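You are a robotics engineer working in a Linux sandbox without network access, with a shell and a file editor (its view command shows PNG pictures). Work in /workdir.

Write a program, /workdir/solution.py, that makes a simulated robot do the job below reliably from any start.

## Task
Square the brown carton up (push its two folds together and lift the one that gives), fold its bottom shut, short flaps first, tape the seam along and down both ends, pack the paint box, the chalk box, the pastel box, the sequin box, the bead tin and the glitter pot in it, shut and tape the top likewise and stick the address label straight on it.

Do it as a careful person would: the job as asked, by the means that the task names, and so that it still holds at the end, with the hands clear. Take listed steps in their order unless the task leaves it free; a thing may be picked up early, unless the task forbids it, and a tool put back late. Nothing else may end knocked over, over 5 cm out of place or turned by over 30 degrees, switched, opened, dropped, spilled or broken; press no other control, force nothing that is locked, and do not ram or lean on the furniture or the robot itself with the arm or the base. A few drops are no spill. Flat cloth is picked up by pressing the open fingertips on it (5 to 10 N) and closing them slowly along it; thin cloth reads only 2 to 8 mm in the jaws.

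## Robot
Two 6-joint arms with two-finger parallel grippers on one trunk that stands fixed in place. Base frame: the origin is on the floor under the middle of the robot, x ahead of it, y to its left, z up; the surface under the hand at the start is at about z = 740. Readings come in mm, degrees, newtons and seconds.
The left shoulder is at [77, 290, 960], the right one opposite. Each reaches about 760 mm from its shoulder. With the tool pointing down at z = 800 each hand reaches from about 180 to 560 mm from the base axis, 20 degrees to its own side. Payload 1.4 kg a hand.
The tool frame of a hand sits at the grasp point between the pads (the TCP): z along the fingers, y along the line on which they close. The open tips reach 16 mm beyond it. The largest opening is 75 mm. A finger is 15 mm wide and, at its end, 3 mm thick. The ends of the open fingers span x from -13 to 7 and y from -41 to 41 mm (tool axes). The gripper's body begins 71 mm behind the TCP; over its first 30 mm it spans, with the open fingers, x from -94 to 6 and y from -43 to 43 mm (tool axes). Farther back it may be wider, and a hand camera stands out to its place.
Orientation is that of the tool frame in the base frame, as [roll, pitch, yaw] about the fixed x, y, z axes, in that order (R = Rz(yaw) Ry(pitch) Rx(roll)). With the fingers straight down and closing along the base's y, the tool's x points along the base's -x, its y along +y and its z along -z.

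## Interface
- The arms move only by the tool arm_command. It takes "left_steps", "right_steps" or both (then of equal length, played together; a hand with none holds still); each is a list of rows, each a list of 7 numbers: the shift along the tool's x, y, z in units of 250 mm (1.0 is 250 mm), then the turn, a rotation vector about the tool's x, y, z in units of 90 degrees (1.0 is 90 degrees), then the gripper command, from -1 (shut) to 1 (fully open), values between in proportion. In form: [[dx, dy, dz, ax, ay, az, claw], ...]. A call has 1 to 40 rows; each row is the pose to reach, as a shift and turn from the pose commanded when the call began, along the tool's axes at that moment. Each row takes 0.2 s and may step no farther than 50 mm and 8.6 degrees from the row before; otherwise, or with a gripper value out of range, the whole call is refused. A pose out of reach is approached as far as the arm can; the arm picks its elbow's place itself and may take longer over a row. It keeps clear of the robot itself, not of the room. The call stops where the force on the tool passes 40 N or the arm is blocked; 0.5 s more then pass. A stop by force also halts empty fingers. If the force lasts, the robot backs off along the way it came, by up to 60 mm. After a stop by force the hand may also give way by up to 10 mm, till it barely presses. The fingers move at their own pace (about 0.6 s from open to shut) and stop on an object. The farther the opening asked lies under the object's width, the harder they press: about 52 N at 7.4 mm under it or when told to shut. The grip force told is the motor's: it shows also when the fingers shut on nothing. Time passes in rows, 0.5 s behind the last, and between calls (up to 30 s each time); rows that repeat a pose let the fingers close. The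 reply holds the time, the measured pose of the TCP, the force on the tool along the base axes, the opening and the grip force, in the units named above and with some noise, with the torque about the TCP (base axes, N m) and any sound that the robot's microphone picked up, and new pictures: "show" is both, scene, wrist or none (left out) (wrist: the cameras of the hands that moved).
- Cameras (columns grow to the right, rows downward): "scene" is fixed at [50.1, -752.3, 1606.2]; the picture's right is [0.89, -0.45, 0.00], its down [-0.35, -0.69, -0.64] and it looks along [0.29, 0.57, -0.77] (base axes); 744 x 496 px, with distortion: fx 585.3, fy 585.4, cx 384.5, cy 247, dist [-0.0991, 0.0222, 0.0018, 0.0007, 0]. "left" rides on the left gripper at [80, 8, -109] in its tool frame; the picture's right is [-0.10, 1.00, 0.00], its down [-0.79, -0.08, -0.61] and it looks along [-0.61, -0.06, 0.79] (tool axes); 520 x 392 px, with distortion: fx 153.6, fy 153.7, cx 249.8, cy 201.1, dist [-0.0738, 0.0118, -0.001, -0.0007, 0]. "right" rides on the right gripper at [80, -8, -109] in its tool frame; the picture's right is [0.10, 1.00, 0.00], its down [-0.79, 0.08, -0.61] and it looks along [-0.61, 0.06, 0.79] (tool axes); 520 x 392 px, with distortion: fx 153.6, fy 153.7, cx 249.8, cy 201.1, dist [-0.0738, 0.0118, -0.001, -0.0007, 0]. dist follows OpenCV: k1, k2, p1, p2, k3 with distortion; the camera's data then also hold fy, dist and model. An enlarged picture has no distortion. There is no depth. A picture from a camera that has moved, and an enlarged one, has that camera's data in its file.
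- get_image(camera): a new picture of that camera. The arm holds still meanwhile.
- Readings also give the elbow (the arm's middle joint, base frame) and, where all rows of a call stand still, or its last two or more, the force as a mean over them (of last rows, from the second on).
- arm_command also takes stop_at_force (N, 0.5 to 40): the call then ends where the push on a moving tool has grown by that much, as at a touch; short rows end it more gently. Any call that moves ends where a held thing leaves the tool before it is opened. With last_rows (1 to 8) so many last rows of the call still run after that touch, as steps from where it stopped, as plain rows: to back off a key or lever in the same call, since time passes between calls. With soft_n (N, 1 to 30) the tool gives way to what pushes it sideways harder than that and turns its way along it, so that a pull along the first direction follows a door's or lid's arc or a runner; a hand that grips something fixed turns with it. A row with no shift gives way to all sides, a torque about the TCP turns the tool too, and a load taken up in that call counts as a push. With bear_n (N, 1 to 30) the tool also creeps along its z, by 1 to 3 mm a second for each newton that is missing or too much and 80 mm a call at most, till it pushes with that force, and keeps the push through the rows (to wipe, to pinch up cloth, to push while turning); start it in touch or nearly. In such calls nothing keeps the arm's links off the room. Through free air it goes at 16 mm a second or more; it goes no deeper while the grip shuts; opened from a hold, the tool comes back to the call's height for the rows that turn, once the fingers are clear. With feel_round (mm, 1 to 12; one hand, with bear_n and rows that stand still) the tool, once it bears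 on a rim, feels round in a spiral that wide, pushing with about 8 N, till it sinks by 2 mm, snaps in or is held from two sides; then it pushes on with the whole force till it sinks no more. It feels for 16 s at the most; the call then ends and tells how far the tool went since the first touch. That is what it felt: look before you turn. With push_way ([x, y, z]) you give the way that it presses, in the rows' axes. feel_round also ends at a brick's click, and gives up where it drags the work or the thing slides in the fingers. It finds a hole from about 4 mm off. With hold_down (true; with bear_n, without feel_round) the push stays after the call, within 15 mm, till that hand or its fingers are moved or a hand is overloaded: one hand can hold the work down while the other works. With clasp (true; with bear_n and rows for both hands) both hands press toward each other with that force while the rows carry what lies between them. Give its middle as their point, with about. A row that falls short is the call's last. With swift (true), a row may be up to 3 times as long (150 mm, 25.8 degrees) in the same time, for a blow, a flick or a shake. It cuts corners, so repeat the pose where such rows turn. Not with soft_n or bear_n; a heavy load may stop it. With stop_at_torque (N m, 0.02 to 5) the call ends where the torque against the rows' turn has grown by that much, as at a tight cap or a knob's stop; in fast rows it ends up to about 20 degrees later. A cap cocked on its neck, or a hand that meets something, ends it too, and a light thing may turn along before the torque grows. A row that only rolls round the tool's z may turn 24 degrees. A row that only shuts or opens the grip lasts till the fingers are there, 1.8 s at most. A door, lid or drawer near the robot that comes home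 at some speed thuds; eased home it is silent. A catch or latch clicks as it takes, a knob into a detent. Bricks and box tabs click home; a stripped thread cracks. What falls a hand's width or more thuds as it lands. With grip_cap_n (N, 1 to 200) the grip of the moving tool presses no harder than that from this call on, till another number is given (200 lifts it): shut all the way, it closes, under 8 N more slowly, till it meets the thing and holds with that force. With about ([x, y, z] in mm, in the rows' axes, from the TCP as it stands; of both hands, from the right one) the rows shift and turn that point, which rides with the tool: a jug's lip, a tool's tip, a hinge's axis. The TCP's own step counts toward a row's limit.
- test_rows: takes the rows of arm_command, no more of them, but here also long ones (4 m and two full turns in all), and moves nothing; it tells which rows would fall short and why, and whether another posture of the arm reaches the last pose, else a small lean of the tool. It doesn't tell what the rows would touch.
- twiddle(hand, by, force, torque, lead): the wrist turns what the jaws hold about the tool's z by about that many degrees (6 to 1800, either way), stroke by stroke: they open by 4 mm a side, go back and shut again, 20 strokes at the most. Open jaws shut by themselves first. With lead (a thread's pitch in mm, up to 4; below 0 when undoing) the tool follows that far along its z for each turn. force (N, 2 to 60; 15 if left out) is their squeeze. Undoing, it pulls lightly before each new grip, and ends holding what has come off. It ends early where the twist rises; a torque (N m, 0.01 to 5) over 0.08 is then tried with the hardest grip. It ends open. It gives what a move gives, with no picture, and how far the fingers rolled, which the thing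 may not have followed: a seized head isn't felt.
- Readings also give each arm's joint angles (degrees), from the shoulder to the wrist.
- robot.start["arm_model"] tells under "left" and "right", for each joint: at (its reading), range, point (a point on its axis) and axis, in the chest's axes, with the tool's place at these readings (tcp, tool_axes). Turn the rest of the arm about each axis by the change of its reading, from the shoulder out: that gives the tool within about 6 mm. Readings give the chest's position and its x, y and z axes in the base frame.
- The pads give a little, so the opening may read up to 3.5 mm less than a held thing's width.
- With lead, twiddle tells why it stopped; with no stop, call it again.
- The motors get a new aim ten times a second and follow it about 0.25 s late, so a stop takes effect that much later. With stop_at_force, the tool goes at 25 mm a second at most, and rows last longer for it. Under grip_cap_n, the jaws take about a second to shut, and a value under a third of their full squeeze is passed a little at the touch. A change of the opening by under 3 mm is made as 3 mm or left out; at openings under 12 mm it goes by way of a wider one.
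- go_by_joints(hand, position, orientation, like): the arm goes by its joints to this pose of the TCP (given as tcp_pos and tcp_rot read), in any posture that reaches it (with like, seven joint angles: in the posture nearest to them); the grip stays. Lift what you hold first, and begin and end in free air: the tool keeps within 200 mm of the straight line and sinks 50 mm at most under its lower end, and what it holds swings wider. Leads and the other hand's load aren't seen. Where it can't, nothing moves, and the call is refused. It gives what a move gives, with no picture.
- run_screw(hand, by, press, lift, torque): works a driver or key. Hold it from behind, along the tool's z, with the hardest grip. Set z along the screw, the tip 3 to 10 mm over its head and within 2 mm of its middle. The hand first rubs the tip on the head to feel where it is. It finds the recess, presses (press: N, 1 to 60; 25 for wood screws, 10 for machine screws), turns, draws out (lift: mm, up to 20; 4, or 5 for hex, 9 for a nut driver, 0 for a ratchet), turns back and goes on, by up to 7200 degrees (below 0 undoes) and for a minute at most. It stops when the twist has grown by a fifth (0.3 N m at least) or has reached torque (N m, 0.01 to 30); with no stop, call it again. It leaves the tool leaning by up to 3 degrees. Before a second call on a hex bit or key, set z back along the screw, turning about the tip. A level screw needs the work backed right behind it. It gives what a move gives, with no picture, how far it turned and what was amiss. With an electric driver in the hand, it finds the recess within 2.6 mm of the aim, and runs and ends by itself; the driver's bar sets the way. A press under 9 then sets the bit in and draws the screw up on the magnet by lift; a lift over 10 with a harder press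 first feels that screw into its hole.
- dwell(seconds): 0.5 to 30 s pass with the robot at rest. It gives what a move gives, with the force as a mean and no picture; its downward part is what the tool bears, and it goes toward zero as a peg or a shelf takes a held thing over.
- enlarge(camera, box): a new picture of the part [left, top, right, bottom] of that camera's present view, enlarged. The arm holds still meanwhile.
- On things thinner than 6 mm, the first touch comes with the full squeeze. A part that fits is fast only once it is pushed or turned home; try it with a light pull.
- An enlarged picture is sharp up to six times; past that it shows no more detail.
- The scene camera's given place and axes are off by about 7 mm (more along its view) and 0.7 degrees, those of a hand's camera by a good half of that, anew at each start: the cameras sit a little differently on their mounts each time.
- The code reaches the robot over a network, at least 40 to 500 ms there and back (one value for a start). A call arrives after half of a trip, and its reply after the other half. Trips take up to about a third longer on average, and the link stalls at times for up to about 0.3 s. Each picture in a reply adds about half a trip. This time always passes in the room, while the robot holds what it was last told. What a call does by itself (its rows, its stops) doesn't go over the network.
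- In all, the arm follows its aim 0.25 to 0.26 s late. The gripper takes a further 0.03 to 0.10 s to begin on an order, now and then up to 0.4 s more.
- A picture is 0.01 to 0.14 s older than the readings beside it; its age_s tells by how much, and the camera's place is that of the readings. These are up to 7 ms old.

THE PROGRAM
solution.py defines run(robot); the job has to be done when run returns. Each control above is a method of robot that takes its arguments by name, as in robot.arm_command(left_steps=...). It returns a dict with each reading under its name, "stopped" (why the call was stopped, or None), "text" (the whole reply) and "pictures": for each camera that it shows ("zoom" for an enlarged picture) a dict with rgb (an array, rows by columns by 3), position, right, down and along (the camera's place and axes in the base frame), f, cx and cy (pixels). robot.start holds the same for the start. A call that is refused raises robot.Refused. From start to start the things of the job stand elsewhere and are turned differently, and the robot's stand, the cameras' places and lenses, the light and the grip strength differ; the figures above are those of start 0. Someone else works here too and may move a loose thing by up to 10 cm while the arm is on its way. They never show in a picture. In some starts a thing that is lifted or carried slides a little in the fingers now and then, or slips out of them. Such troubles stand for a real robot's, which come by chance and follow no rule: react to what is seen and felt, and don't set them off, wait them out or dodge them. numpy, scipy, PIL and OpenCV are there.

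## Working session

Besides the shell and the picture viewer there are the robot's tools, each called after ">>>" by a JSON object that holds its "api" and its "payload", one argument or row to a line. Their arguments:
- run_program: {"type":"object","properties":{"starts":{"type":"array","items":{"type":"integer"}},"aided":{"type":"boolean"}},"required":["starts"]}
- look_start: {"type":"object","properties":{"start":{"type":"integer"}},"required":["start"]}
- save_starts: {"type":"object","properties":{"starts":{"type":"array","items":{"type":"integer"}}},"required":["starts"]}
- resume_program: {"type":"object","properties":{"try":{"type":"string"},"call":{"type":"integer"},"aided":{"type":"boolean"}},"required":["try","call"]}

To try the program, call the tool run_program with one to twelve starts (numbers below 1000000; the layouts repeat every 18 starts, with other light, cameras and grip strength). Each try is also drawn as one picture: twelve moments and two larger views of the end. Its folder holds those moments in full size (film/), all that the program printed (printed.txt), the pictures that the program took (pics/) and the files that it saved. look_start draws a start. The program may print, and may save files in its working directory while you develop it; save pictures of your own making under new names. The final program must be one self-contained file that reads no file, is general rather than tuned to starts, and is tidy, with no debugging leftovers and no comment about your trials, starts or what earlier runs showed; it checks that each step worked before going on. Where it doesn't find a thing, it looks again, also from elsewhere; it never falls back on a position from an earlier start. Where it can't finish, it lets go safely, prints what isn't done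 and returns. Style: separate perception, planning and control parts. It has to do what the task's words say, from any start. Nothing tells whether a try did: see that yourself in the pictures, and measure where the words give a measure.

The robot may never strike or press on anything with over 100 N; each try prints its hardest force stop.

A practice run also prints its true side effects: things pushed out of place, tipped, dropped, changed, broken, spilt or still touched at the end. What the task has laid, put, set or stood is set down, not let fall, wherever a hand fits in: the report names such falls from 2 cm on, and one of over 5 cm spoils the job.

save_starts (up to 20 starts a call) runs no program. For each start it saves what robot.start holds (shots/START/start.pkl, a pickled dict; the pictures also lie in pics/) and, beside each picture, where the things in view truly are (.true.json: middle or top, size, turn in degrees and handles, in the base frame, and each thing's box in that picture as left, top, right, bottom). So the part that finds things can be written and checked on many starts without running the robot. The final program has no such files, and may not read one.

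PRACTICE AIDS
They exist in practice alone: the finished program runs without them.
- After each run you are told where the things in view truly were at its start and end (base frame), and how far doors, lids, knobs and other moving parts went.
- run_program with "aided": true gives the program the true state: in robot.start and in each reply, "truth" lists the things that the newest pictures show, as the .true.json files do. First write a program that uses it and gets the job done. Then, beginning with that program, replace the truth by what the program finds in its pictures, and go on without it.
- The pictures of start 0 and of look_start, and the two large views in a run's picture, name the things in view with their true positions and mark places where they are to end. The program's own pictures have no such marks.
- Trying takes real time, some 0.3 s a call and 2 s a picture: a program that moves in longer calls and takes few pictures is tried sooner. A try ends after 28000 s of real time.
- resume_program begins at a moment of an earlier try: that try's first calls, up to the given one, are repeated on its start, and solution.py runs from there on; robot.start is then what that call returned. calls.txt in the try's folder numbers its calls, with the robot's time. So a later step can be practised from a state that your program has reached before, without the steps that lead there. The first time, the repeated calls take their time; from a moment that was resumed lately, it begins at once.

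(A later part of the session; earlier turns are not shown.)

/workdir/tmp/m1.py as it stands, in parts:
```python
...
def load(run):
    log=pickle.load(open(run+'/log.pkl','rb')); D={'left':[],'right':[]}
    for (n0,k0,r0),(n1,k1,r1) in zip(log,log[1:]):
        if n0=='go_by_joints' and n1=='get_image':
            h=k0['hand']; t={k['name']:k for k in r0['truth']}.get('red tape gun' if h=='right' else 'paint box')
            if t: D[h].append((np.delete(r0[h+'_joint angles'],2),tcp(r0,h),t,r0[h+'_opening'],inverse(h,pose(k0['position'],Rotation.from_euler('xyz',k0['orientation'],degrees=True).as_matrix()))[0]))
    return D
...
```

```bash
cd /workdir && cat m/g_job.py m/c_things.py; cat dev.py; cat exp/open2.py
```

```text
# ======================================================================================================= the job
def block(low, high):
    return Box.spanning(pose(), low, high)


def grid(xs, ys, zs):
    return np.array(list(itertools.product(xs, ys, zs)), float)


def spread_out(points, factor):
    return points.mean(0) + (points - points.mean(0)) * factor


def outline(boxes):
    return np.concatenate(corners_of(boxes))


class Hands:
    """Free-air moves and looks: planning and control put together."""

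    def __init__(self, robot):
        self.rig = Rig(robot)
        self.arms = self.rig.arms
        self.planner = Planner(self.arms)
        self.obstacles = self.planner.obstacles

    def move(self, paths, **options):
        stopped = self.rig.move(paths, **options)
        if stopped:
            raise Trouble(f'a move was stopped: {stopped}')

    def go(self, hand, poses, opening=None, **gauge_options):
        """Takes the hand through free air to a pose, or to the first of several. An idle arm that is in their way is parked."""
        arm, second, poses = self.arms[hand], self.arms[OTHER[hand]], np.reshape(poses, (-1, 4, 4))
        if arm.adrift:
            self.rig.anchor(hand)
        goal, widest = poses[0], max(arm.opening, opening or 0)
        gauge = self.planner.gauge(hand, widest, **gauge_options)
        way = None if second.idle and gauge.from_other(inverse(hand, poses)[0]).min() < 0 else self.planner.route(hand, goal, gauge)
        if way is None and second.idle:
            self.park(second.hand)
            way = self.planner.route(hand, goal, self.planner.gauge(hand, widest, **gauge_options))
        if way is None:
            raise Trouble(f'no free way for the {hand} arm')
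        self.move({hand: way}, hold=1, opening=opening)
        self.rig.anchor(hand)

    def park(self, hand):
        way = self.planner.route(hand, tip_at(vec(290, 390 * SIDE[hand], 1060), tool_axes((15 * SIDE[hand], 70, 0))))
        if way is not None:
            self.move({hand: way})

    def check_grip(self, hand, width):
        if abs(self.arms[hand].opening - width + 1) > 4.5:
            raise Trouble(f'the {hand} hand does not hold what it should')

    def lift(self, hand, load, height):
        """Lifts what the fingers have gripped."""
        arm = self.arms[hand]
        arm.load, arm.taken_at = load, arm.goal
        self.move({hand: raised(arm.goal, vec(15, height))}, step=9, hold=1)

    def set_down(self, hand, tool, opening):
        """Lowers what the hand holds till the tool is at this pose, and opens the fingers."""
        self.move({hand: raised(tool, 12)}, step=10)
        self.arms[hand].load = NO_LOAD
        self.move({hand: raised(tool, -2)}, step=4, hold=2)
        self.rig.grip(hand, opening)

    def let_go(self):
        """Takes both hands off whatever they touch; what they still carry goes back to where it was taken."""
        for hand, arm in self.arms.items():
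            if arm.opening < arm.load.width - 8:
                arm.load = NO_LOAD
            if not arm.load.weight and arm.opening > arm.asked_opening + 1.5:
                self.rig.grip(hand, arm.opening + 14)
            self.rig.move({hand: self.planner.way_out(hand)}, step=12, hold=1)
        for hand, arm in self.arms.items():
            if arm.load.weight:
                self.go(hand, raised(arm.taken_at, vec(70, 0)))
                self.set_down(hand, arm.taken_at, arm.opening + 20)
                self.move({hand: raised(arm.taken_at, 70)}, step=12)
            self.rig.grip(hand, 0)

    def view(self, hand, points, sight, **search_options):
        self.go(hand, self.planner.viewpoint(hand, points, sight, **search_options))
        return self.rig.look(hand, points)

    def view_from_above(self, hand, points, distance, attempt=0):
        """Each further attempt looks from another side."""
        facing = heading(points.mean(0) - vec(100, 330 * SIDE[hand], 0))
        turn, pitch, farther = ((0, 58, 1), (-30, 72, 1.15), (30, 48, 1.15), (0, 82, 1.3))[attempt % 4]
        return self.view(hand, points, (facing + turn * SIDE[hand], pitch, distance * farther, 0))

    def follow(self, targets, tolerance, **options):
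        """Moves the hands through their targets, (pose, force) each, while they keep up; tells how many they reached."""
        trackers, rows = [Tracker(self.arms[hand]) for hand in targets], list(zip(*targets.values()))
        for reached, row in enumerate(rows):
            self.move({t.arm.hand: t.path(*target) for t, target in zip(trackers, row)}, **options)
            if max([tracker.learn() for tracker in trackers]) > tolerance:
                return reached
        return len(rows)


class Bench(Hands):
    """Keeps track of where the things are. Each see_ method looks, again and from elsewhere if need be."""
    ATTEMPTS = 4

    def __init__(self, robot):
        super().__init__(robot)
        self.sheet = self.tube = self.carton = self.gun = self.label = None
        self.goods = {}

    def look_for_sheet(self, hand, guess):
        """A view of the whole sheet from this hand, and the sheet's frame in it. `guess` is a frame, or None."""
        region = np.vstack([grid((520, 700), (-420, -100, 300), (TABLE,)), grid((660, 840), (-420, -100, 300), (1000,))])
        for pitch in (30, 36, 24, 45, 30):
            points = region if guess is None else spread_out(sheet_corners(guess), 1.3)
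            sight = (0.6 * heading(points.mean(0) - shoulder(hand)), pitch, 560 if guess is None else 480, 0)
            view = self.view(hand, points, sight, spread=(12, 6, 40, 15))
            plane, share = find_sheet(view)
            if share > 0.88 and guess is not None:
                return view, plane
            guess = plane if share > 0.65 else None
        raise Trouble('the instruction sheet was not found')

    def calibrate(self):
        """Measures the arms' errors by looking at the instruction sheet from many postures."""
        self.obstacles['unknown'] = [block((140, -900, TABLE), (1200, 900, 850))]
        self.obstacles['sheet'] = [block((490, -900, TABLE), (1200, 900, 1030))]
        sightings, target, plane = [], None, None
        for hand in ('right', 'left'):
            self.park(OTHER[hand])
            self.rig.grip(hand, 0)
            view, plane = self.look_for_sheet(hand, plane)
            self.obstacles['sheet'] = sheet_boxes(shifted(plane, -50 * EX))
            target = target or SheetPrint(view, plane)
            facing, own = heading(place_of(plane) - shoulder(hand)), [target.sighting(view, plane)]
            for turn, pitch, distance, roll in ((-25, 25, 330, 75), (20, 55, 330, 80), (0, 60, 300, 0), (-20, 55, 330, -80),
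                                                (25, 20, 330, -70), (0, 12, 330, 20)):
                view = self.view(hand, sheet_corners(plane), (facing + turn, pitch, distance, roll), spread=(12, 8, 40, 20))
                own.append(target.sighting(view, plane))
            own = [sighting for sighting in own if sighting]
            if len(own) < 4:
                raise Trouble(f'the {hand} camera saw too little of the instruction sheet')
            self.rig.lenses[hand].white = paper_white(own)
            sightings += own
        calibration, self.sheet, error = calibrate(sightings, plane)
        if error > 1.0:
            raise Trouble('the pictures of the instruction sheet do not agree')
        self.rig.recalibrate(calibration)
        self.obstacles['sheet'] = sheet_boxes(self.sheet)

    def hiders(self, *names):
        return corners_of([box for name in names for box in self.obstacles.get(name, [])])

    def see(self, what, hands, points, distance, find, least=0.55):
        """`find` gets views of these points; gives what it finds once the pictures agree with that."""
        for attempt in range(self.ATTEMPTS):
            area = spread_out(points, 1 + 0.4 * attempt)
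            found = find([self.view_from_above(hand, area, distance, attempt) for hand in hands])
            if found.agreement >= least and found.shown >= 0.6:
                return found.value
        raise Trouble(f'{what} was not found')

    def see_tube(self):
        points = grid((150, 600), (-400, 260), (TABLE,)) if self.tube is None else spread_out(outline(self.tube.boxes()), 1.25)
        self.set_tube(self.see('the carton', HANDS, points, 430, lambda views: find_tube(views, self.tube, self.hiders('gun'))))

    def set_tube(self, tube):
        self.tube, self.obstacles['carton'] = tube, tube.boxes()

    def see_carton(self, hands=HANDS, low=None):
        """The hand named by `low` adds a low view along the seam, in which the long flaps stand out."""
        points = spread_out(outline(self.carton._replace(flaps=np.minimum(self.carton.flaps, 40)).boxes()), 1.3)
        views = [self.view(low, points, (yaw_of(self.carton.frame) - 90 * SIDE[low], 22, 360, 0))] if low else []
        self.set_carton(self.see('the carton', hands, points, 420, lambda more: find_carton(views + more, self.carton, self.hiders('gun'))))

    def set_carton(self, carton):
        self.carton, self.obstacles['carton'] = carton, carton.boxes()

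    def see_gun(self):
        if self.gun is None:
            self.set_gun(self.see('the tape gun', ['right'], grid((200, 650), (-600, -230), (TABLE,)), 430, find_gun, 0.3))
        points = spread_out(outline(gun_boxes(self.gun)), 1.3)
        self.set_gun(self.see('the tape gun', ['right'], points, 320, lambda views: find_gun(views, self.gun, self.hiders('carton'))))

    def set_gun(self, gun):
        self.gun, self.obstacles['gun'] = gun, gun_boxes(gun)

    def see_label(self):
        hiders = [sheet_corners(self.sheet)]
        if self.label is None:
            points = grid((530, 820), (-600, -220), (TABLE + 40,))
            self.label = self.see('the label', ['right'], points, 400, lambda views: find_label(views, None, hiders))
        points = spread_out(feeder_box(self.label).corners(), 1.8)
        self.label = self.see('the label', ['right'], points, 270, lambda views: find_label(views, self.label, hiders))
        self.obstacles['feeder'] = [feeder_box(self.label)]

    def search_goods(self, goods):
        """Finds these goods roughly, anywhere on the table's left."""
        views, area = [], grid((190, 470, 750), (80, 300, 540), (TABLE,))
        for attempt in range(self.ATTEMPTS):
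            views.append(self.view_from_above('left', area, 440, attempt))
            found = {good: find_good(views, good, hiders=self.hiders('carton') + [sheet_corners(self.sheet)]) for good in goods if attempt}
            for good in [good for good in found if found[good].agreement >= 0.25 and found[good].shown > 0.35]:
                self.set_good(good, found[good].value)
                goods = [other for other in goods if other != good]
            if not goods:
                return
        raise Trouble(f'the {goods[0].name} was not found')

    def see_good(self, good):
        for attempt in range(self.ATTEMPTS):
            guess = self.goods[good]
            view = self.view_from_above('left', drum(guess, 110, 0, 30), 260, attempt)
            found = find_good([view], good, guess, 110, self.hiders('carton'))
            if found.agreement >= 0.33 and found.shown > 0.85:
                return self.set_good(good, found.value)
            self.search_goods([good])
        raise Trouble(f'the {good.name} was not seen well')

    def set_good(self, good, frame):
        self.goods[good], self.obstacles[good.name] = frame, [good.box(frame)]

    def survey(self):
        self.see_tube()
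        self.see_gun()
        self.see_label()
        self.search_goods(GOODS)
        self.obstacles['unknown'] = [block((0, 560, TABLE), (1200, 1200, 800)), block((0, -1200, TABLE), (1200, -640, 800))]


# ========================================================================================= the things of the job
TABLE = 740.0
LENGTH, WIDTH, WALL, FLAP, CARD = 240.0, 170.0, 101.0, 85.0, 3.5  # the carton, between its creases
SHEET_WIDTH, SHEET_HEIGHT, SHEET_LEAN, SHEET_FOOT = 420.0, 297.0, 30.0, TABLE + 1


def sheet_plane(x, y, yaw, lean=SHEET_LEAN, z=SHEET_FOOT):
    """The instruction sheet's frame: from the middle of its foot, x to the right, y up the sheet, z out of it."""
    return pose(vec(x, y, z), rot(EZ, yaw) @ rot(EY, lean) @ aim(-EX, -EY))


def sheet_corners(plane):
    return apply_each(plane, vec((-0.5, 0.5, 0.5, -0.5), (0, 0, 1, 1), 0) * (SHEET_WIDTH, SHEET_HEIGHT, 0))


def sheet_boxes(plane):
    """The sheet with its prop, and the room's wall behind it."""
    wall = place_of(plane)[0] + 190
    return [Box.spanning(plane, (-SHEET_WIDTH / 2, 0, -120), (SHEET_WIDTH / 2, SHEET_HEIGHT, 2)),
            Box.spanning(pose(), (wall, -1500, 0), (wall + 500, 1500, 2000))]


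# ---------------------------------------------------------------------------------------------------- the carton
LONG_HINGE, SHORT_HINGE = 51.5, 47.5  # from the walls' middle to the creases of the long and the short flaps
ON_FLAPS, ON_BOTTOM = LONG_HINGE + FLAP, LONG_HINGE + CARD / 2  # height of the walls' middle over the table


class Tube(namedtuple('Tube', 'frame shear')):
    """The carton lying on a long wall, flat (shear 0) to square (90). The frame is under that wall's middle, x along the tube."""

    def short_wall(self, side):
        """From its lower fold the wall runs along -y."""
        return self.frame @ pose(vec(0, side * LENGTH / 2, CARD / 2 + CARD * cos(self.shear) * (side > 0)), rot(EX, -self.shear))

    def boxes(self):
        long, short = vec(LONG_HINGE + FLAP, LENGTH / 2, CARD / 2), vec(SHORT_HINGE + FLAP, WIDTH / 2, CARD / 2)
        left, right = (self.short_wall(side) @ pose(-WIDTH / 2 * EY) for side in (1, -1))
        roof = pose(apply(left, -WIDTH / 2 * EY), self.frame[..., :3, :3]) @ pose(-LENGTH / 2 * EY)
        return [Box(raised(self.frame, CARD / 2), long), Box(roof, long), Box(left, short), Box(right, short)]


class Carton(namedtuple('Carton', 'frame middle flaps')):
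    """The carton standing. The frame is on the table, y along the seam; `middle` is the height of the walls' middle.

    Sides are numbered 0 to 3: +y (short), -x (long), -y (short), +x (long). `flaps` are the upper flaps' angles, 0 upright.
    """

    @property
    def top(self):
        return self.middle + LONG_HINGE + CARD / 2

    def side(self, k):
        """The frame at the middle of a side's upper crease: y outward, z up."""
        out, up = (WIDTH / 2, LONG_HINGE) if k % 2 else (LENGTH / 2, SHORT_HINGE)
        return turned(self.frame, EZ, 90 * k) @ pose((0, out, self.middle + up))

    def flap(self, k, angle=None):
        """The frame at a flap's crease: y out of its outer face, z toward its edge."""
        return turned(self.side(k), EX, self.flaps[..., k] if angle is None else angle)

    def flap_box(self, k, angle=None):
        half = (LENGTH if k % 2 else WIDTH - 8) / 2 - 1
        return Box.spanning(self.flap(k, angle), (-half, -CARD / 2, 0), (half, CARD / 2, FLAP))

    def wall_boxes(self):
        halves = [(LENGTH if k % 2 else WIDTH) / 2 + CARD / 2 for k in range(4)]
        walls = [Box.spanning(self.side(k), (-h, -CARD / 2, -self.middle - (LONG_HINGE if k % 2 else SHORT_HINGE)), (h, CARD / 2, 0))
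                 for k, h in enumerate(halves)]
        return walls + [Box.spanning(self.frame, (-WIDTH / 2, -LENGTH / 2, 0), (WIDTH / 2, LENGTH / 2, 2 * CARD))] * (self.middle < ON_FLAPS)

    def boxes(self):
        return self.wall_boxes() + [self.flap_box(k) for k in range(4)]

    def facing(self, yaw):
        """The same carton, described by whichever of its two frames is nearer to this yaw."""
        if abs(wrap(yaw_of(self.frame) - yaw)) <= 90:
            return self
        return Carton(turned(self.frame, EZ, 180), self.middle, np.roll(self.flaps, 2))


# ------------------------------------------------------------------------------- the goods, the gun and the label
def drum(frame, radius, low, high):
    """Corners of a cylinder about a frame's z."""
    angles = np.arange(0, 360, 15)[:, None]
    return apply_each(frame, vec(radius * cos(angles), radius * sin(angles), vec(low, high)).reshape(-1, 3))


class Good(namedtuple('Good', 'name size round tint')):
    """One of the things to be packed. Its frame is under its middle, x along its length."""

    def box(self, frame):
        return Box(raised(frame, self.size[2] / 2), vec(*self.size) / 2)

    def solid(self, frame):
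        return drum(frame, self.size[1] / 2, 0, self.size[2]) if self.round else self.box(frame).corners()


GOODS = [Good('paint box', (90, 45, 28), False, (-0.6, -0.45)), Good('chalk box', (85, 52, 22), False, (-0.5, 0.46)),
         Good('pastel box', (75, 48, 20), False, (0.56, -0.75)), Good('sequin box', (60, 45, 24), False, (0.36, 0.56)),
         Good('bead tin', (52, 52, 24), True, (0.16, -1.1)), Good('glitter pot', (42, 42, 32), True, (0.48, 0.24))]

# The gun's frame is at the roller's middle: x from the handle to the roller, y toward the roll, z along the roller.
GUN_LYING, ROLLER, TAPE_WIDTH = 29.0, 12.0, 50.0  # the frame's height when it lies; the roller's radius
ROLL, ROLL_RADIUS, HUB, HUB_RADIUS = pose((-107, 60, 0)), 53.5, pose((-107, 60, 26)), 35.0
HANDLE = ((-294, 22, -15), (-169, 43, 15))
GUN_CENTRE, GUN_WEIGHT = vec(-110, 42, -4), 3.7
GUN_BALLS = np.array([(0, 0, z, 13) for z in (-17, 0, 17)] + [(-30, 20, z, 17) for z in (-15, 12)]
                     + [(-107 + 30 * cos(a), 60 + 30 * sin(a), 0, 32) for a in range(0, 360, 45)]
                     + [(x, 32.5, 0, 18) for x in range(-280, -170, 25)], float)


def gun_grip(p):
    """The tool in the gun's frame, from its place along and across the handle, its lean to the roller and its turn."""
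    p = np.asarray(p, float)
    return pose(vec(p[..., 0], 32.5, p[..., 1]), leaning(vec(p[..., 2], 0, p[..., 3])))


def gun_boxes(frame):
    return [Box.spanning(frame, *span) for span in (HANDLE, ((-160, 22, -29), (-53, 95, 27)), ((-143, 5, -29), (-70, 112, 27)),
                                                    ((-60, -12, -29), (12, 40, 27)))]


# The label's frame is at its middle, x along its length and away from the end that stands out over the feeder.
LABEL_LENGTH, LABEL_WIDTH, FEEDER_HEIGHT = 114.0, 76.0, 75.0


def label_corners(frame):
    return apply_each(frame, vec((-1, 1, 1, -1), (-1, -1, 1, 1), 0) * (LABEL_LENGTH / 2, LABEL_WIDTH / 2, 0))


def label_thirds(frame, droops):
    """The corners of a label that is held by its first third, while the others droop by these angles."""
    third, hinge = LABEL_LENGTH / 3, frame @ pose(-LABEL_LENGTH / 2 * EX)
    hinges = itertools.accumulate(np.moveaxis(droops, -1, 0), lambda last, droop: turned(last @ pose(third * EX), EY, droop), initial=hinge)
    return [apply_each(hinge, vec((0, 1, 1, 0), (-1, -1, 1, 1), 0) * (third, LABEL_WIDTH / 2, 0)) for hinge in hinges]


def feeder_box(label):
    return Box.spanning(label, (-27, -60, -FEEDER_HEIGHT), (91, 60, -1))




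# ---------------------------------------------------------------- development only
import pickle, io, traceback, base64, zlib, time, os
np.set_printoptions(precision=1, suppress=True, linewidth=170)
_logf = open('dev.txt', 'w')
def say(*a): print(*a, file=_logf, flush=True)
RESUME = None; UNTIL = None; VERBOSE = False; KEEP = True
class _P(pickle.Pickler):
    def persistent_id(self, o):
        if isinstance(o, Rec): return '#robot'
        if isinstance(o, type) and globals().get(o.__name__) is o and o.__module__ == Trouble.__module__: return o.__name__
def dumps(o):
    b = io.BytesIO(); _P(b).dump(o); return b.getvalue()
def loads(b, robot=None):
    u = pickle.Unpickler(io.BytesIO(b))
    class U(pickle.Unpickler):
        def persistent_load(self, n): return robot if n == '#robot' else globals()[n]
    return U(io.BytesIO(b)).load()
class Rec:
    def __init__(self, robot):
        self.robot, self.start, self.Refused = robot, robot.start, robot.Refused
        self.n = RESUME[0] if RESUME else 0; self.truth = {}; self.truth_seen = {}; self.fresh = {}; self.log = []; self.states = {}; self.t = 0; self.views = 0; self.tag = ''
        self.note(robot.start)
    def note(self, r):
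        self.t = r.get('t', self.t)
        if r.get('pictures'):
            self.fresh = {k['name']: k for k in r.get('truth') or []}; self.truth.update(self.fresh); self.truth_seen.update(self.fresh)
    def __getattr__(self, name):
        f = getattr(self.robot, name)
        def g(**kw):
            try: r = f(**kw)
            except self.Refused as e: say('  REFUSED', name, e); raise
            self.n += 1; self.note(r)
            if name not in ('enlarge', 'get_image'):
                extra = [l for l in r['text'].split('\n') if not l.startswith(('stops so far', 't:', 'left_', 'right_', 'chest', 'left joints', 'right joints', 'truth'))]
                if extra and not extra[0].startswith('heard: rip'): say('  !', self.n, name, ' | '.join(extra)[:260])
            self.log.append((self.n, name, kw, {k: v for k, v in r.items() if k not in ('pictures', 'truth')}))
            return r
        return g
_look, _move = Rig.look, Rig.move
def look(self, hand, points):
    v = _look(self, hand, points); R = self.robot; R.views += 1
    if KEEP: open('v%03d.pkl' % R.n, 'wb').write(dumps(dict(view=v, truth=R.fresh, tag=R.tag, calibration=self.calibration.values, t=R.t)))
    return v
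def move(self, paths, **kw):
    s = _move(self, paths, **kw)
    if VERBOSE:
        for h in paths:
            a = self.arms[h]
            say('  mv', self.robot.n, h[0], a.tip.round(), 'err', (a.tip - apply(a.goal, FINGERTIP)).round(), '%.0fd' % gap(a.tool, a.goal)[1], 'F', a.force.round(), 'w', a.wrench[:3].round(), 'o', a.opening)
    return s
Rig.look, Rig.move = look, move
def tcarton(t):
    ab=lambda n:''.join(w[0] for w in n.split()[2:4]); o=''
    a,b=t.get('brown carton left wall'),t.get('brown carton right wall'); k=t.get('brown carton')
    if k: o+="T%s "%k.get("tilt")
    if a and b: a,b=vec(*a['centre']),vec(*b['centre']); o+='mid %s yaw %.1f '%((a+b)/2,heading(a-b)-90)
    return o+' '.join('%s:%.0f'%(ab(n),k['now']) for n,k in sorted(t.items()) if 'carton' in n and 'now' in k and 'back wall' not in n and 'right wall' not in n)
def peek(job,cams=('scene',)):
    t={}
    for c in cams: t.update({k['name']:k for k in job.rig.robot.get_image(camera=c).get('truth') or []})
    say('   PEEK',job.rig.robot.n,tcarton(t)); return t
def snap(job,at,size=400,cam='scene'):
    R=job.rig.robot; p=R.start['pictures'].get('scene') or R.get_image(camera='scene')['pictures']['scene']; l=apply(inv(camera_pose(p)),at); u=l[:2]/l[2]*p['f']+(p['cx'],p['cy']); h=size/2*p['f']/l[2]*vec(1.5,1); u=np.clip(u,h,(744,496)-h)
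    cv2.imwrite('snap%04d.png'%R.n,R.enlarge(camera='scene',box=[int(v) for v in(*(u-h),*(u+h))])['pictures']['zoom']['rgb'][:,:,::-1])
def _wrap(name,report):
    f=getattr(Bench,name)
    def g(self,*a,**k):
        R=self.rig.robot; R.truth_seen={}; r=f(self,*a,**k); say('  SEE',R.n,name[4:],report(self,R.truth_seen,*a)); return r
    setattr(Bench,name,g)
def _d(frame,k,turn=0): return str(np.r_[place_of(frame)[:2]-k['centre'][:2],wrap(yaw_of(frame)-k['yaw']-turn,180)]) if k else '-'
_wrap('see_tube',lambda j,t:'%s %.0f | %s'%(flat_place(j.tube.frame),j.tube.shear,tcarton(t)))
_wrap('see_carton',lambda j,t,*a:'%s %s | %s'%(flat_place(j.carton.frame),j.carton.flaps.round(),tcarton(t)))
_wrap('see_gun',lambda j,t:'%s err %s'%(flat_place(j.gun),_d(j.gun@pose((-141.5,50.5,0)),t.get('red tape gun'))))
_wrap('see_label',lambda j,t:'%s err %s'%(flat_place(j.label),_d(j.label,t.get('address label'),90)))
_wrap('see_good',lambda j,t,g:'%s %s err %s'%(g.name,flat_place(j.goods[g]),_d(j.goods[g],t.get(g.name))))
_locate=locate; SCORES=[]
def locate(*a,**k):
    f=_locate(*a,**k)
    if VERBOSE or (f.agreement<0.6 and len(f.value)!=3): say('     fit',f.value.round(),'%.2f %.2f'%f[1:])
    return f
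class FRESH: pass
FRESH = FRESH(); FRESH.packed = []; FRESH.label_laid = False
def checkpoint(job, name, index):
    R = job.rig.robot; R.states[name] = (R.n, dumps((job, index, R.truth))); pickle.dump(R.states, open('states.pkl', 'wb'))
def run(robot):
    robot = Rec(robot); first = k = 0; t0 = time.time()
    if RESUME: job, first, robot.truth = loads(zlib.decompress(base64.b64decode(RESUME[1])), robot)
    else: job = Job(robot)
    for _a in job.arms.values(): vars(_a).setdefault('taken_at', None)
    for _k, _v in vars(Job.__new__(Job) if 0 else FRESH).items(): vars(job).setdefault(_k, _v)
    try:
        steps = job.steps()
        for k in range(first, len(steps)):
            checkpoint(job, str(k), k); robot.tag = str(k)
            if UNTIL is not None and k >= UNTIL: break
            say('== %d %s  call %d t %.0f real %.0f' % (k, steps[k][0], robot.n, robot.t, time.time() - t0))
            if not job.attempt(*steps[k]): checkpoint(job, 'e', k); return
        else: checkpoint(job, str(len(steps)), len(steps))
        if 'experiment' in globals(): experiment(job); checkpoint(job, 'x', k)
    except Exception: say(traceback.format_exc()); print('EXC', traceback.format_exc()[-300:]); checkpoint(job, 'e', k)
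    finally:
        say('== end call %d t %.0f real %.0f views %d' % (robot.n, robot.t, time.time() - t0, robot.views)); pickle.dump(robot.log, open('log.pkl', 'wb'))
def folds(job):
    t={}
    for c in ('right','left'): t.update({k['name']:k for k in job.rig.robot.get_image(camera=c).get('truth') or []})
    o=[]
    for h,n in (('right','brown carton right wall'),('left','brown carton left wall')):
        k=t.get(n)
        if k: p=vec(*k['pivot']); p=2*vec(*k['centre'])-p if h=='right' else p; o.append('%s %s s=%.1f'%(h[0],apply(inv(job.arms[h].tool),p).round(),k['now']))
    say('    FOLDS',*o)
def experiment(job):
    R=job.rig.robot; right=job.arms['right']; left=job.arms['left']
    def sh():
        for c in ('right','left'):
            for k in R.get_image(camera=c).get('truth') or []:
                if k['name'] in ('brown carton right wall','brown carton left wall'): return k['now']
        return -1
    for z,turn in ((1,0),(7,0),(0,90)):
        job.see_tube()
        if job.tube.shear>12: say('opened'); break
        F=job.tube.frame; across=F[:3,1]; say('Z',z,turn)
        stop=plan_stop(job.planner,job.tube,30)
        pts=vec(0,-290+vec(-30,-14,0),(60,0,0)); P=F@tip_at(pts,leaning(vec(3,14,turn)))
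        if inverse('right',P)[1].min()<4: P=F@tip_at(pts,leaning(vec(3,14,-turn)))
        job.go('left',stop[0],0); job.go('right',P[0],0)
        job.move({'left': raised(stop[1], 12), 'right': raised(P[1], 12)}, step=12)
        job.move({'left': Path.through(stop[1], -5 * EZ), 'right': Path.through(P[1], -4 * EZ)}, step=5, hold=2)
        z0=right.tip[2]; P=raised(P,z0-TABLE)
        job.move({'left': Path.through(stop[1], -18 * EZ - 2 * across)}, step=5, hold=1)
        tk=Tracker(right)
        for _ in range(3): job.move({'right':tk.path(raised(P[1],z),np.zeros(3))},step=4,hold=1); tk.learn()
        base=shifted(raised(P[2],z),tk.shift*EZ)
        job.move({'right':Path.through(base,3*across)},step=3,hold=2)
        base=shifted(base,across*(across@place_of(right.tool-base))); y0=across@right.tip
        job.move({'right':Path.through(base,9*across)},step=3,hold=1)
        base=raised(base,20)
        def lean(T,d): return pose(apply(T,FINGERTIP),from_rotvec(d*F[:3,0])@T[:3,:3])@pose(-FINGERTIP)
        for dl in (0,8,-8):
            o=[]
            for dr in (0,-8,8):
                for f in (9,15,19,23,27,30):
                    job.move({'left': Path.through(lean(stop[1],dl), -18 * EZ - max(f - 6, f / 2) * across),'right':Path.through(lean(base,dr),f*across)},step=6,hold=1)
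                    s=sh()
                    if s>3 and f>9: break
                    if s>3: job.move({'left': Path.through(lean(stop[1],dl), -18 * EZ),'right':Path.through(lean(base,dr),2*across)},step=6,hold=2)
                o.append('r%d: %s(%.0f)'%(14+dr,f if s>3 else '-',s))
            say('  left',30-dl,*o,'R',(apply(inv(F),right.tip)-EZ*(z0-TABLE))[1:].round())
        job.move({'left':Path.through(stop[1],-10*EZ),'right':shifted(raised(base,-5),-25*across)},step=5)
        job.move({'left':stop[0],'right':P[0]},step=10)
```

```bash
cd /workdir && ls shots | tr '\n' ' '; ./py - <<'E'
import json,glob
for s in sorted(map(int,[d.split('/')[-1] for d in glob.glob('shots/*')])):
    fs=glob.glob(f'shots/{s}/**/*.true.json',recursive=True)
    t={}
    for f in fs:
        j=json.load(open(f)); j=j if isinstance(j,list) else j.get('things',j)
        for k in j: t[k['name']]=k
    k=t.get('brown carton right wall') or t.get('brown carton left wall')
    print(s,k and (k['now'],k.get('range')),t.get('brown carton',{}).get('centre'),t.get('brown carton',{}).get('yaw'),t.get('brown carton',{}).get('size'))
E
ls runs | tail -8; cat m/e_plan.py
```

```text
0 1 10 11 12 13 14 15 16 17 2 3 4 5 6 7 8 9 0 (2.0, None) [262.0, -102.0, 742.0] -89.0 [240.0, 101.0, 4.0]
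1 (2.0, None) None None None
2 (2.0, None) [382.0, -3.0, 742.0] -107.0 [240.0, 101.0, 4.0]
3 (2.0, None) None None None
4 None [441.0, -61.0, 742.0] -110.0 [240.0, 101.0, 4.0]
5 (2.0, None) [363.0, 83.0, 742.0] -77.0 [240.0, 101.0, 4.0]
6 (2.0, None) [317.0, 112.0, 742.0] -75.0 [240.0, 101.0, 4.0]
7 None [470.0, -42.0, 742.0] -87.0 [240.0, 101.0, 4.0]
8 (2.0, None) None None None
9 (2.0, None) [398.0, -30.0, 742.0] -90.0 [240.0, 101.0, 4.0]
10 None [398.0, 20.0, 742.0] -90.0 [240.0, 101.0, 4.0]
11 (2.0, None) None None None
12 (2.0, None) None None None
13 (2.0, None) [297.0, -35.0, 742.0] -83.0 [240.0, 101.0, 4.0]
14 (2.0, None) [348.0, -80.0, 742.0] -90.0 [240.0, 101.0, 4.0]
15 (2.0, None) None None None
16 (2.0, None) None None None
17 (2.0, None) [392.0, 100.0, 742.0] -71.0 [240.0, 101.0, 4.0]
066_start3
067_start1
067_start2
067_start3
068_start2
068_start3
069_start3
070_start3
# ====================================================================================================== planning
class Path(namedtuple('Path', 'poses wrenches')):
    """Tool poses, each with the force and torque (N m, about the TCP) that the tool is to exert there."""

    @classmethod
    def through(cls, poses, force=(0, 0, 0), at=FINGERTIP):
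        poses = np.reshape(poses, (-1, 4, 4))
        force = np.broadcast_to(np.asarray(force, float), (len(poses), 3))
        return cls(poses, np.hstack([force, np.cross(rotate(poses, at), force) / 1000]))

    def then(self, other):
        return Path(np.concatenate([self.poses, other.poses]), np.concatenate([self.wrenches, other.wrenches]))

    def part(self, first, last=None):
        return Path(self.poses[first:last], self.wrenches[first:last])

    def divided(self, counts):
        """The same path with each leg cut into so many steps."""
        legs = [(k, np.arange(1, n + 1) / n) for k, n in enumerate(counts)]
        poses = [between(*self.poses[k:k + 2], share) for k, share in legs]
        wrenches = [self.wrenches[k] + np.outer(share, self.wrenches[k + 1] - self.wrenches[k]) for k, share in legs]
        return self.part(0, 1).then(Path(np.concatenate(poses), np.concatenate(wrenches)))


Load = namedtuple('Load', 'balls centre weight width')  # what a hand holds, in its tool frame
NO_LOAD = Load(np.zeros((0, 4)), np.zeros(3), 0.0, 0.0)


class Gauge:
    """Measures how far an arm stays from the things, from the robot and from the other arm, less an allowance."""

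    def __init__(self, hand, carried, boxes, other, touching):
        self.hand, self.carried, self.boxes, self.other = hand, carried, boxes, other
        self.first = TIP_BALLS if touching else 0

    def __call__(self, q):
        centres, radii = arm_balls(self.hand, q, self.carried)
        near = centres[..., self.first:, :]
        padded = radii[self.first:] + np.minimum(0.04 * norm(near - centres[..., :1, :]), 12)
        low, high = near.reshape(-1, 3).min(0), near.reshape(-1, 3).max(0)
        free = near[..., 2] - TABLE
        for box in self.boxes:
            corners = box.corners().reshape(-1, 3)
            if np.all(corners.min(0) < high + 80) and np.all(corners.max(0) > low - 80):
                free = np.minimum(free, box.distance(near))
        for box in TRUNK_BOXES:
            free[..., :-UPPER_ARM_BALLS] = np.minimum(free[..., :-UPPER_ARM_BALLS], box.distance(near[..., :-UPPER_ARM_BALLS, :]) - 12)
        free = (free - padded).min(-1)
        n = len(self.carried)
        own = self.apart((centres[..., :n, :], radii[:n]), (centres[..., n + 2:, :], radii[n + 2:]))
        free = np.minimum(free, own - 8)
        return free if self.other is None else np.minimum(free, self.from_other(q))

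    def from_other(self, q):
        return self.apart(arm_balls(self.hand, q, self.carried), self.other) - 20

    @staticmethod
    def apart(some, others):
        (a, ra), (b, rb) = some, others
        squares = (a * a).sum(-1)[..., :, None] + (b * b).sum(-1)[..., None, :] - 2 * a @ np.swapaxes(b, -1, -2)
        return (np.sqrt(np.maximum(squares, 0)) - ra[:, None] - rb).min((-1, -2))


class Planner:
    """Finds tool poses, and ways between them, that the arms reach without touching anything."""
    ROOM = 4.0  # degrees to be left to the joints' ends

    def __init__(self, arms):
        self.arms, self.obstacles = arms, {}

    def gauge(self, hand, opening=None, touching=False, without=(), boxes=(), other=True):
        """`other`: the other arm as it stands (True), not at all (None), or at all of given tool poses."""
        arm, second = self.arms[hand], self.arms[OTHER[hand]]
        if other is not None:
            poses = second.goal[None] if other is True else other
            centres, radii = arm_balls(second.hand, inverse(second.hand, poses)[0], second.balls())
            other = centres.reshape(-1, 3), np.tile(radii, len(poses))
        boxes = list(boxes) + [box for name, some in self.obstacles.items() if name not in without for box in some]
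        return Gauge(hand, arm.balls(opening, loaded=not touching), boxes, other, touching)

    def choose(self, gauge, build, centre, spread, cost=None, rounds=5):
        """The parameters near `centre` whose poses, build(parameters)[:, waypoint], are easiest; and the margin left."""
        centre, spread = np.asarray(centre, float), np.asarray(spread, float)

        def margins(tried):
            poses = build(tried)
            q, room = inverse(gauge.hand, poses)
            return room.min(-1) - self.ROOM, gauge(q).min(-1), poses

        def merit(tried):
            room, free, poses = margins(tried)
            ease = sum(4 * np.minimum(m, 0) + 6 * np.tanh(np.maximum(m, 0) / 8) for m in (room, free))
            return ease - (((tried - centre) / spread) ** 2).sum(-1) - (cost(poses) if cost else 0)

        best, _ = search(merit, centre, spread, rounds)
        return best, min(float(m[0]) for m in margins(best[None])[:2])

    def solve(self, gauge, build, centre, spread, what, cost=None, least=-3.0):
        """The easiest parameters and their poses; raises Trouble if even they leave too little room."""
        for widen in (1, 2):
            best, margin = self.choose(gauge, build, centre, widen * np.asarray(spread, float), cost, 3 + widen * len(centre) // 2)
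            if margin >= least:
                return best, build(best[None])[0]
        raise Trouble(f'the {gauge.hand} arm has no room to {what}')

    def viewpoint(self, hand, points, sight, spread=(20, 10, 40, 50), gauge=None):
        """A tool pose from which the camera sees these points; `sight` is heading, downward pitch, distance and roll."""
        gauge = gauge or self.gauge(hand)
        middle = (points.min(0) + points.max(0)) / 2

        def build(p):
            axes = tool_axes(p[:, [0, 1, 3]])
            return pose(middle - p[:, 2:3] * axes[..., 2], axes @ rot(EY, p[:, 4]))[:, None] @ pose(-eye_of(hand))

        def hidden(poses):
            T = poses[:, 0]
            rays = apply_each(inv(T), points) - eye_of(hand)
            outside = (np.abs(heading(rays[..., [2, 0]]) + 38) > 49) | (np.abs(heading(rays[..., [2, 1]])) > 50)
            blocked = covered(rays, gauge.carried[:-CAMERA_BALLS, :3] - eye_of(hand), gauge.carried[:-CAMERA_BALLS, 3])
            if gauge.other is not None:
                blocked |= covered(rays, apply_each(inv(T), gauge.other[0]) - eye_of(hand), gauge.other[1])
            return 30 * (outside | blocked).mean(-1)

        best, margin = self.choose(gauge, build, (*sight, 8), (*spread, 10), hidden)
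        if margin < -2:
            raise Trouble('no place to look from')
        return build(best[None])[0, 0]

    def route(self, hand, goal, gauge=None):
        """Tool poses that lead from where the hand is to `goal`, straight in the joints or by way of two postures; or None."""
        gauge = gauge or self.gauge(hand)
        ends = np.stack([self.arms[hand].goal, goal])
        q_ends, rooms = inverse(hand, ends)
        free_ends, random = gauge(q_ends), np.random.default_rng(1)
        share = np.linspace(0, 1, 11)[1:, None]
        for attempt in range(10):
            if attempt == 0:
                vias = between_postures(q_ends, vec(1, 2)[None] / 3)
            else:
                back = ends @ pose(-EZ * random.uniform(0, 30 * attempt, (50, 2, 1)))
                moved = shifted(back, random.normal(0, 12 * attempt, (50, 2, 3)) + EZ * random.uniform(0, 60 + 30 * attempt, (50, 2, 1)))
                vias = inverse(hand, moved)[0]
                vias += (vias[:, ::-1] - vias) * random.uniform(0, 0.6, (50, 2, 6)) * (random.random((50, 2, 1)) < 0.5)
                vias = np.clip(vias, JOINT_RANGE[:, 0] + 8, JOINT_RANGE[:, 1] - 8)
            stops = np.concatenate([np.broadcast_to(q_ends[0], vias[:, :1].shape), vias, np.broadcast_to(q_ends[1], vias[:, :1].shape)], 1)
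            q = (stops[:, :-1, None] + share * np.diff(stops, axis=1)[:, :, None]).reshape(len(stops), -1, 6)
            distances, angles = gap(forward(hand, q)[..., None, :, :], ends)
            wanted = 32 - 2 * attempt
            needed = np.minimum(wanted, (free_ends - 1.5 + wanted / 130 * (distances + angles)).min(-1))
            good = np.all((gauge(q) >= needed) & (joint_room(q) >= min(self.ROOM, *rooms) - 1), -1)
            if good.any():
                lengths = np.abs(np.diff(stops, axis=1) * (2, 2, 2, 1, 1, 0.5)).max(-1).sum(-1)
                return forward(hand, paced(hand, stops[np.argmin(np.where(good, lengths, np.inf))]))
        return None

    def way_out(self, hand):
        """The freest of some short straight ways from where the hand is."""
        tool = self.arms[hand].tool
        level = vec(cos(np.arange(0, 360, 60)), sin(np.arange(0, 360, 60)), 0)
        directions = unit(np.vstack([EZ, -tool[:3, 2], EZ - tool[:3, 2], level + EZ, level + 0.2 * EZ]))
        ways = shifted(tool, directions[:, None] * vec(15, 35, 70)[:, None])
        q, room = inverse(hand, ways)
        free = np.minimum(self.gauge(hand)(q), 25) + 3 * np.minimum(room, 0)
        return ways[np.argmax(free.sum(-1) + 10 * directions[:, 2])]


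def covered(rays, centres, radii):
    """Which of the rays from the origin meet a ball before their end."""
    along = unit(rays) @ np.swapaxes(centres, -1, -2)
    inside = (centres * centres).sum(-1)[..., None, :] - along ** 2 < radii ** 2
    return np.any(inside & (along > 0) & (along < norm(rays)[..., None]), -1)


def between_postures(q, share):
    return q[0] + share[..., None] * (q[1] - q[0])


def paced(hand, stops, step=32.0, turn=6.5):
    """Postures along the straight lines between these, a row apart."""
    q = np.concatenate([between_postures(stops[k:k + 2], np.linspace(0, 1, 30)) for k in range(len(stops) - 1)])
    poses = forward(hand, q)
    distances, angles = gap(poses[:-1], poses[1:])
    rows = np.r_[0, np.cumsum(np.maximum(distances / step, angles / turn) + 1e-6)]
    marks = np.linspace(0, rows[-1], int(rows[-1]) + 2)[1:]
    return np.stack([np.interp(marks, rows, joint) for joint in q.T], -1)
```

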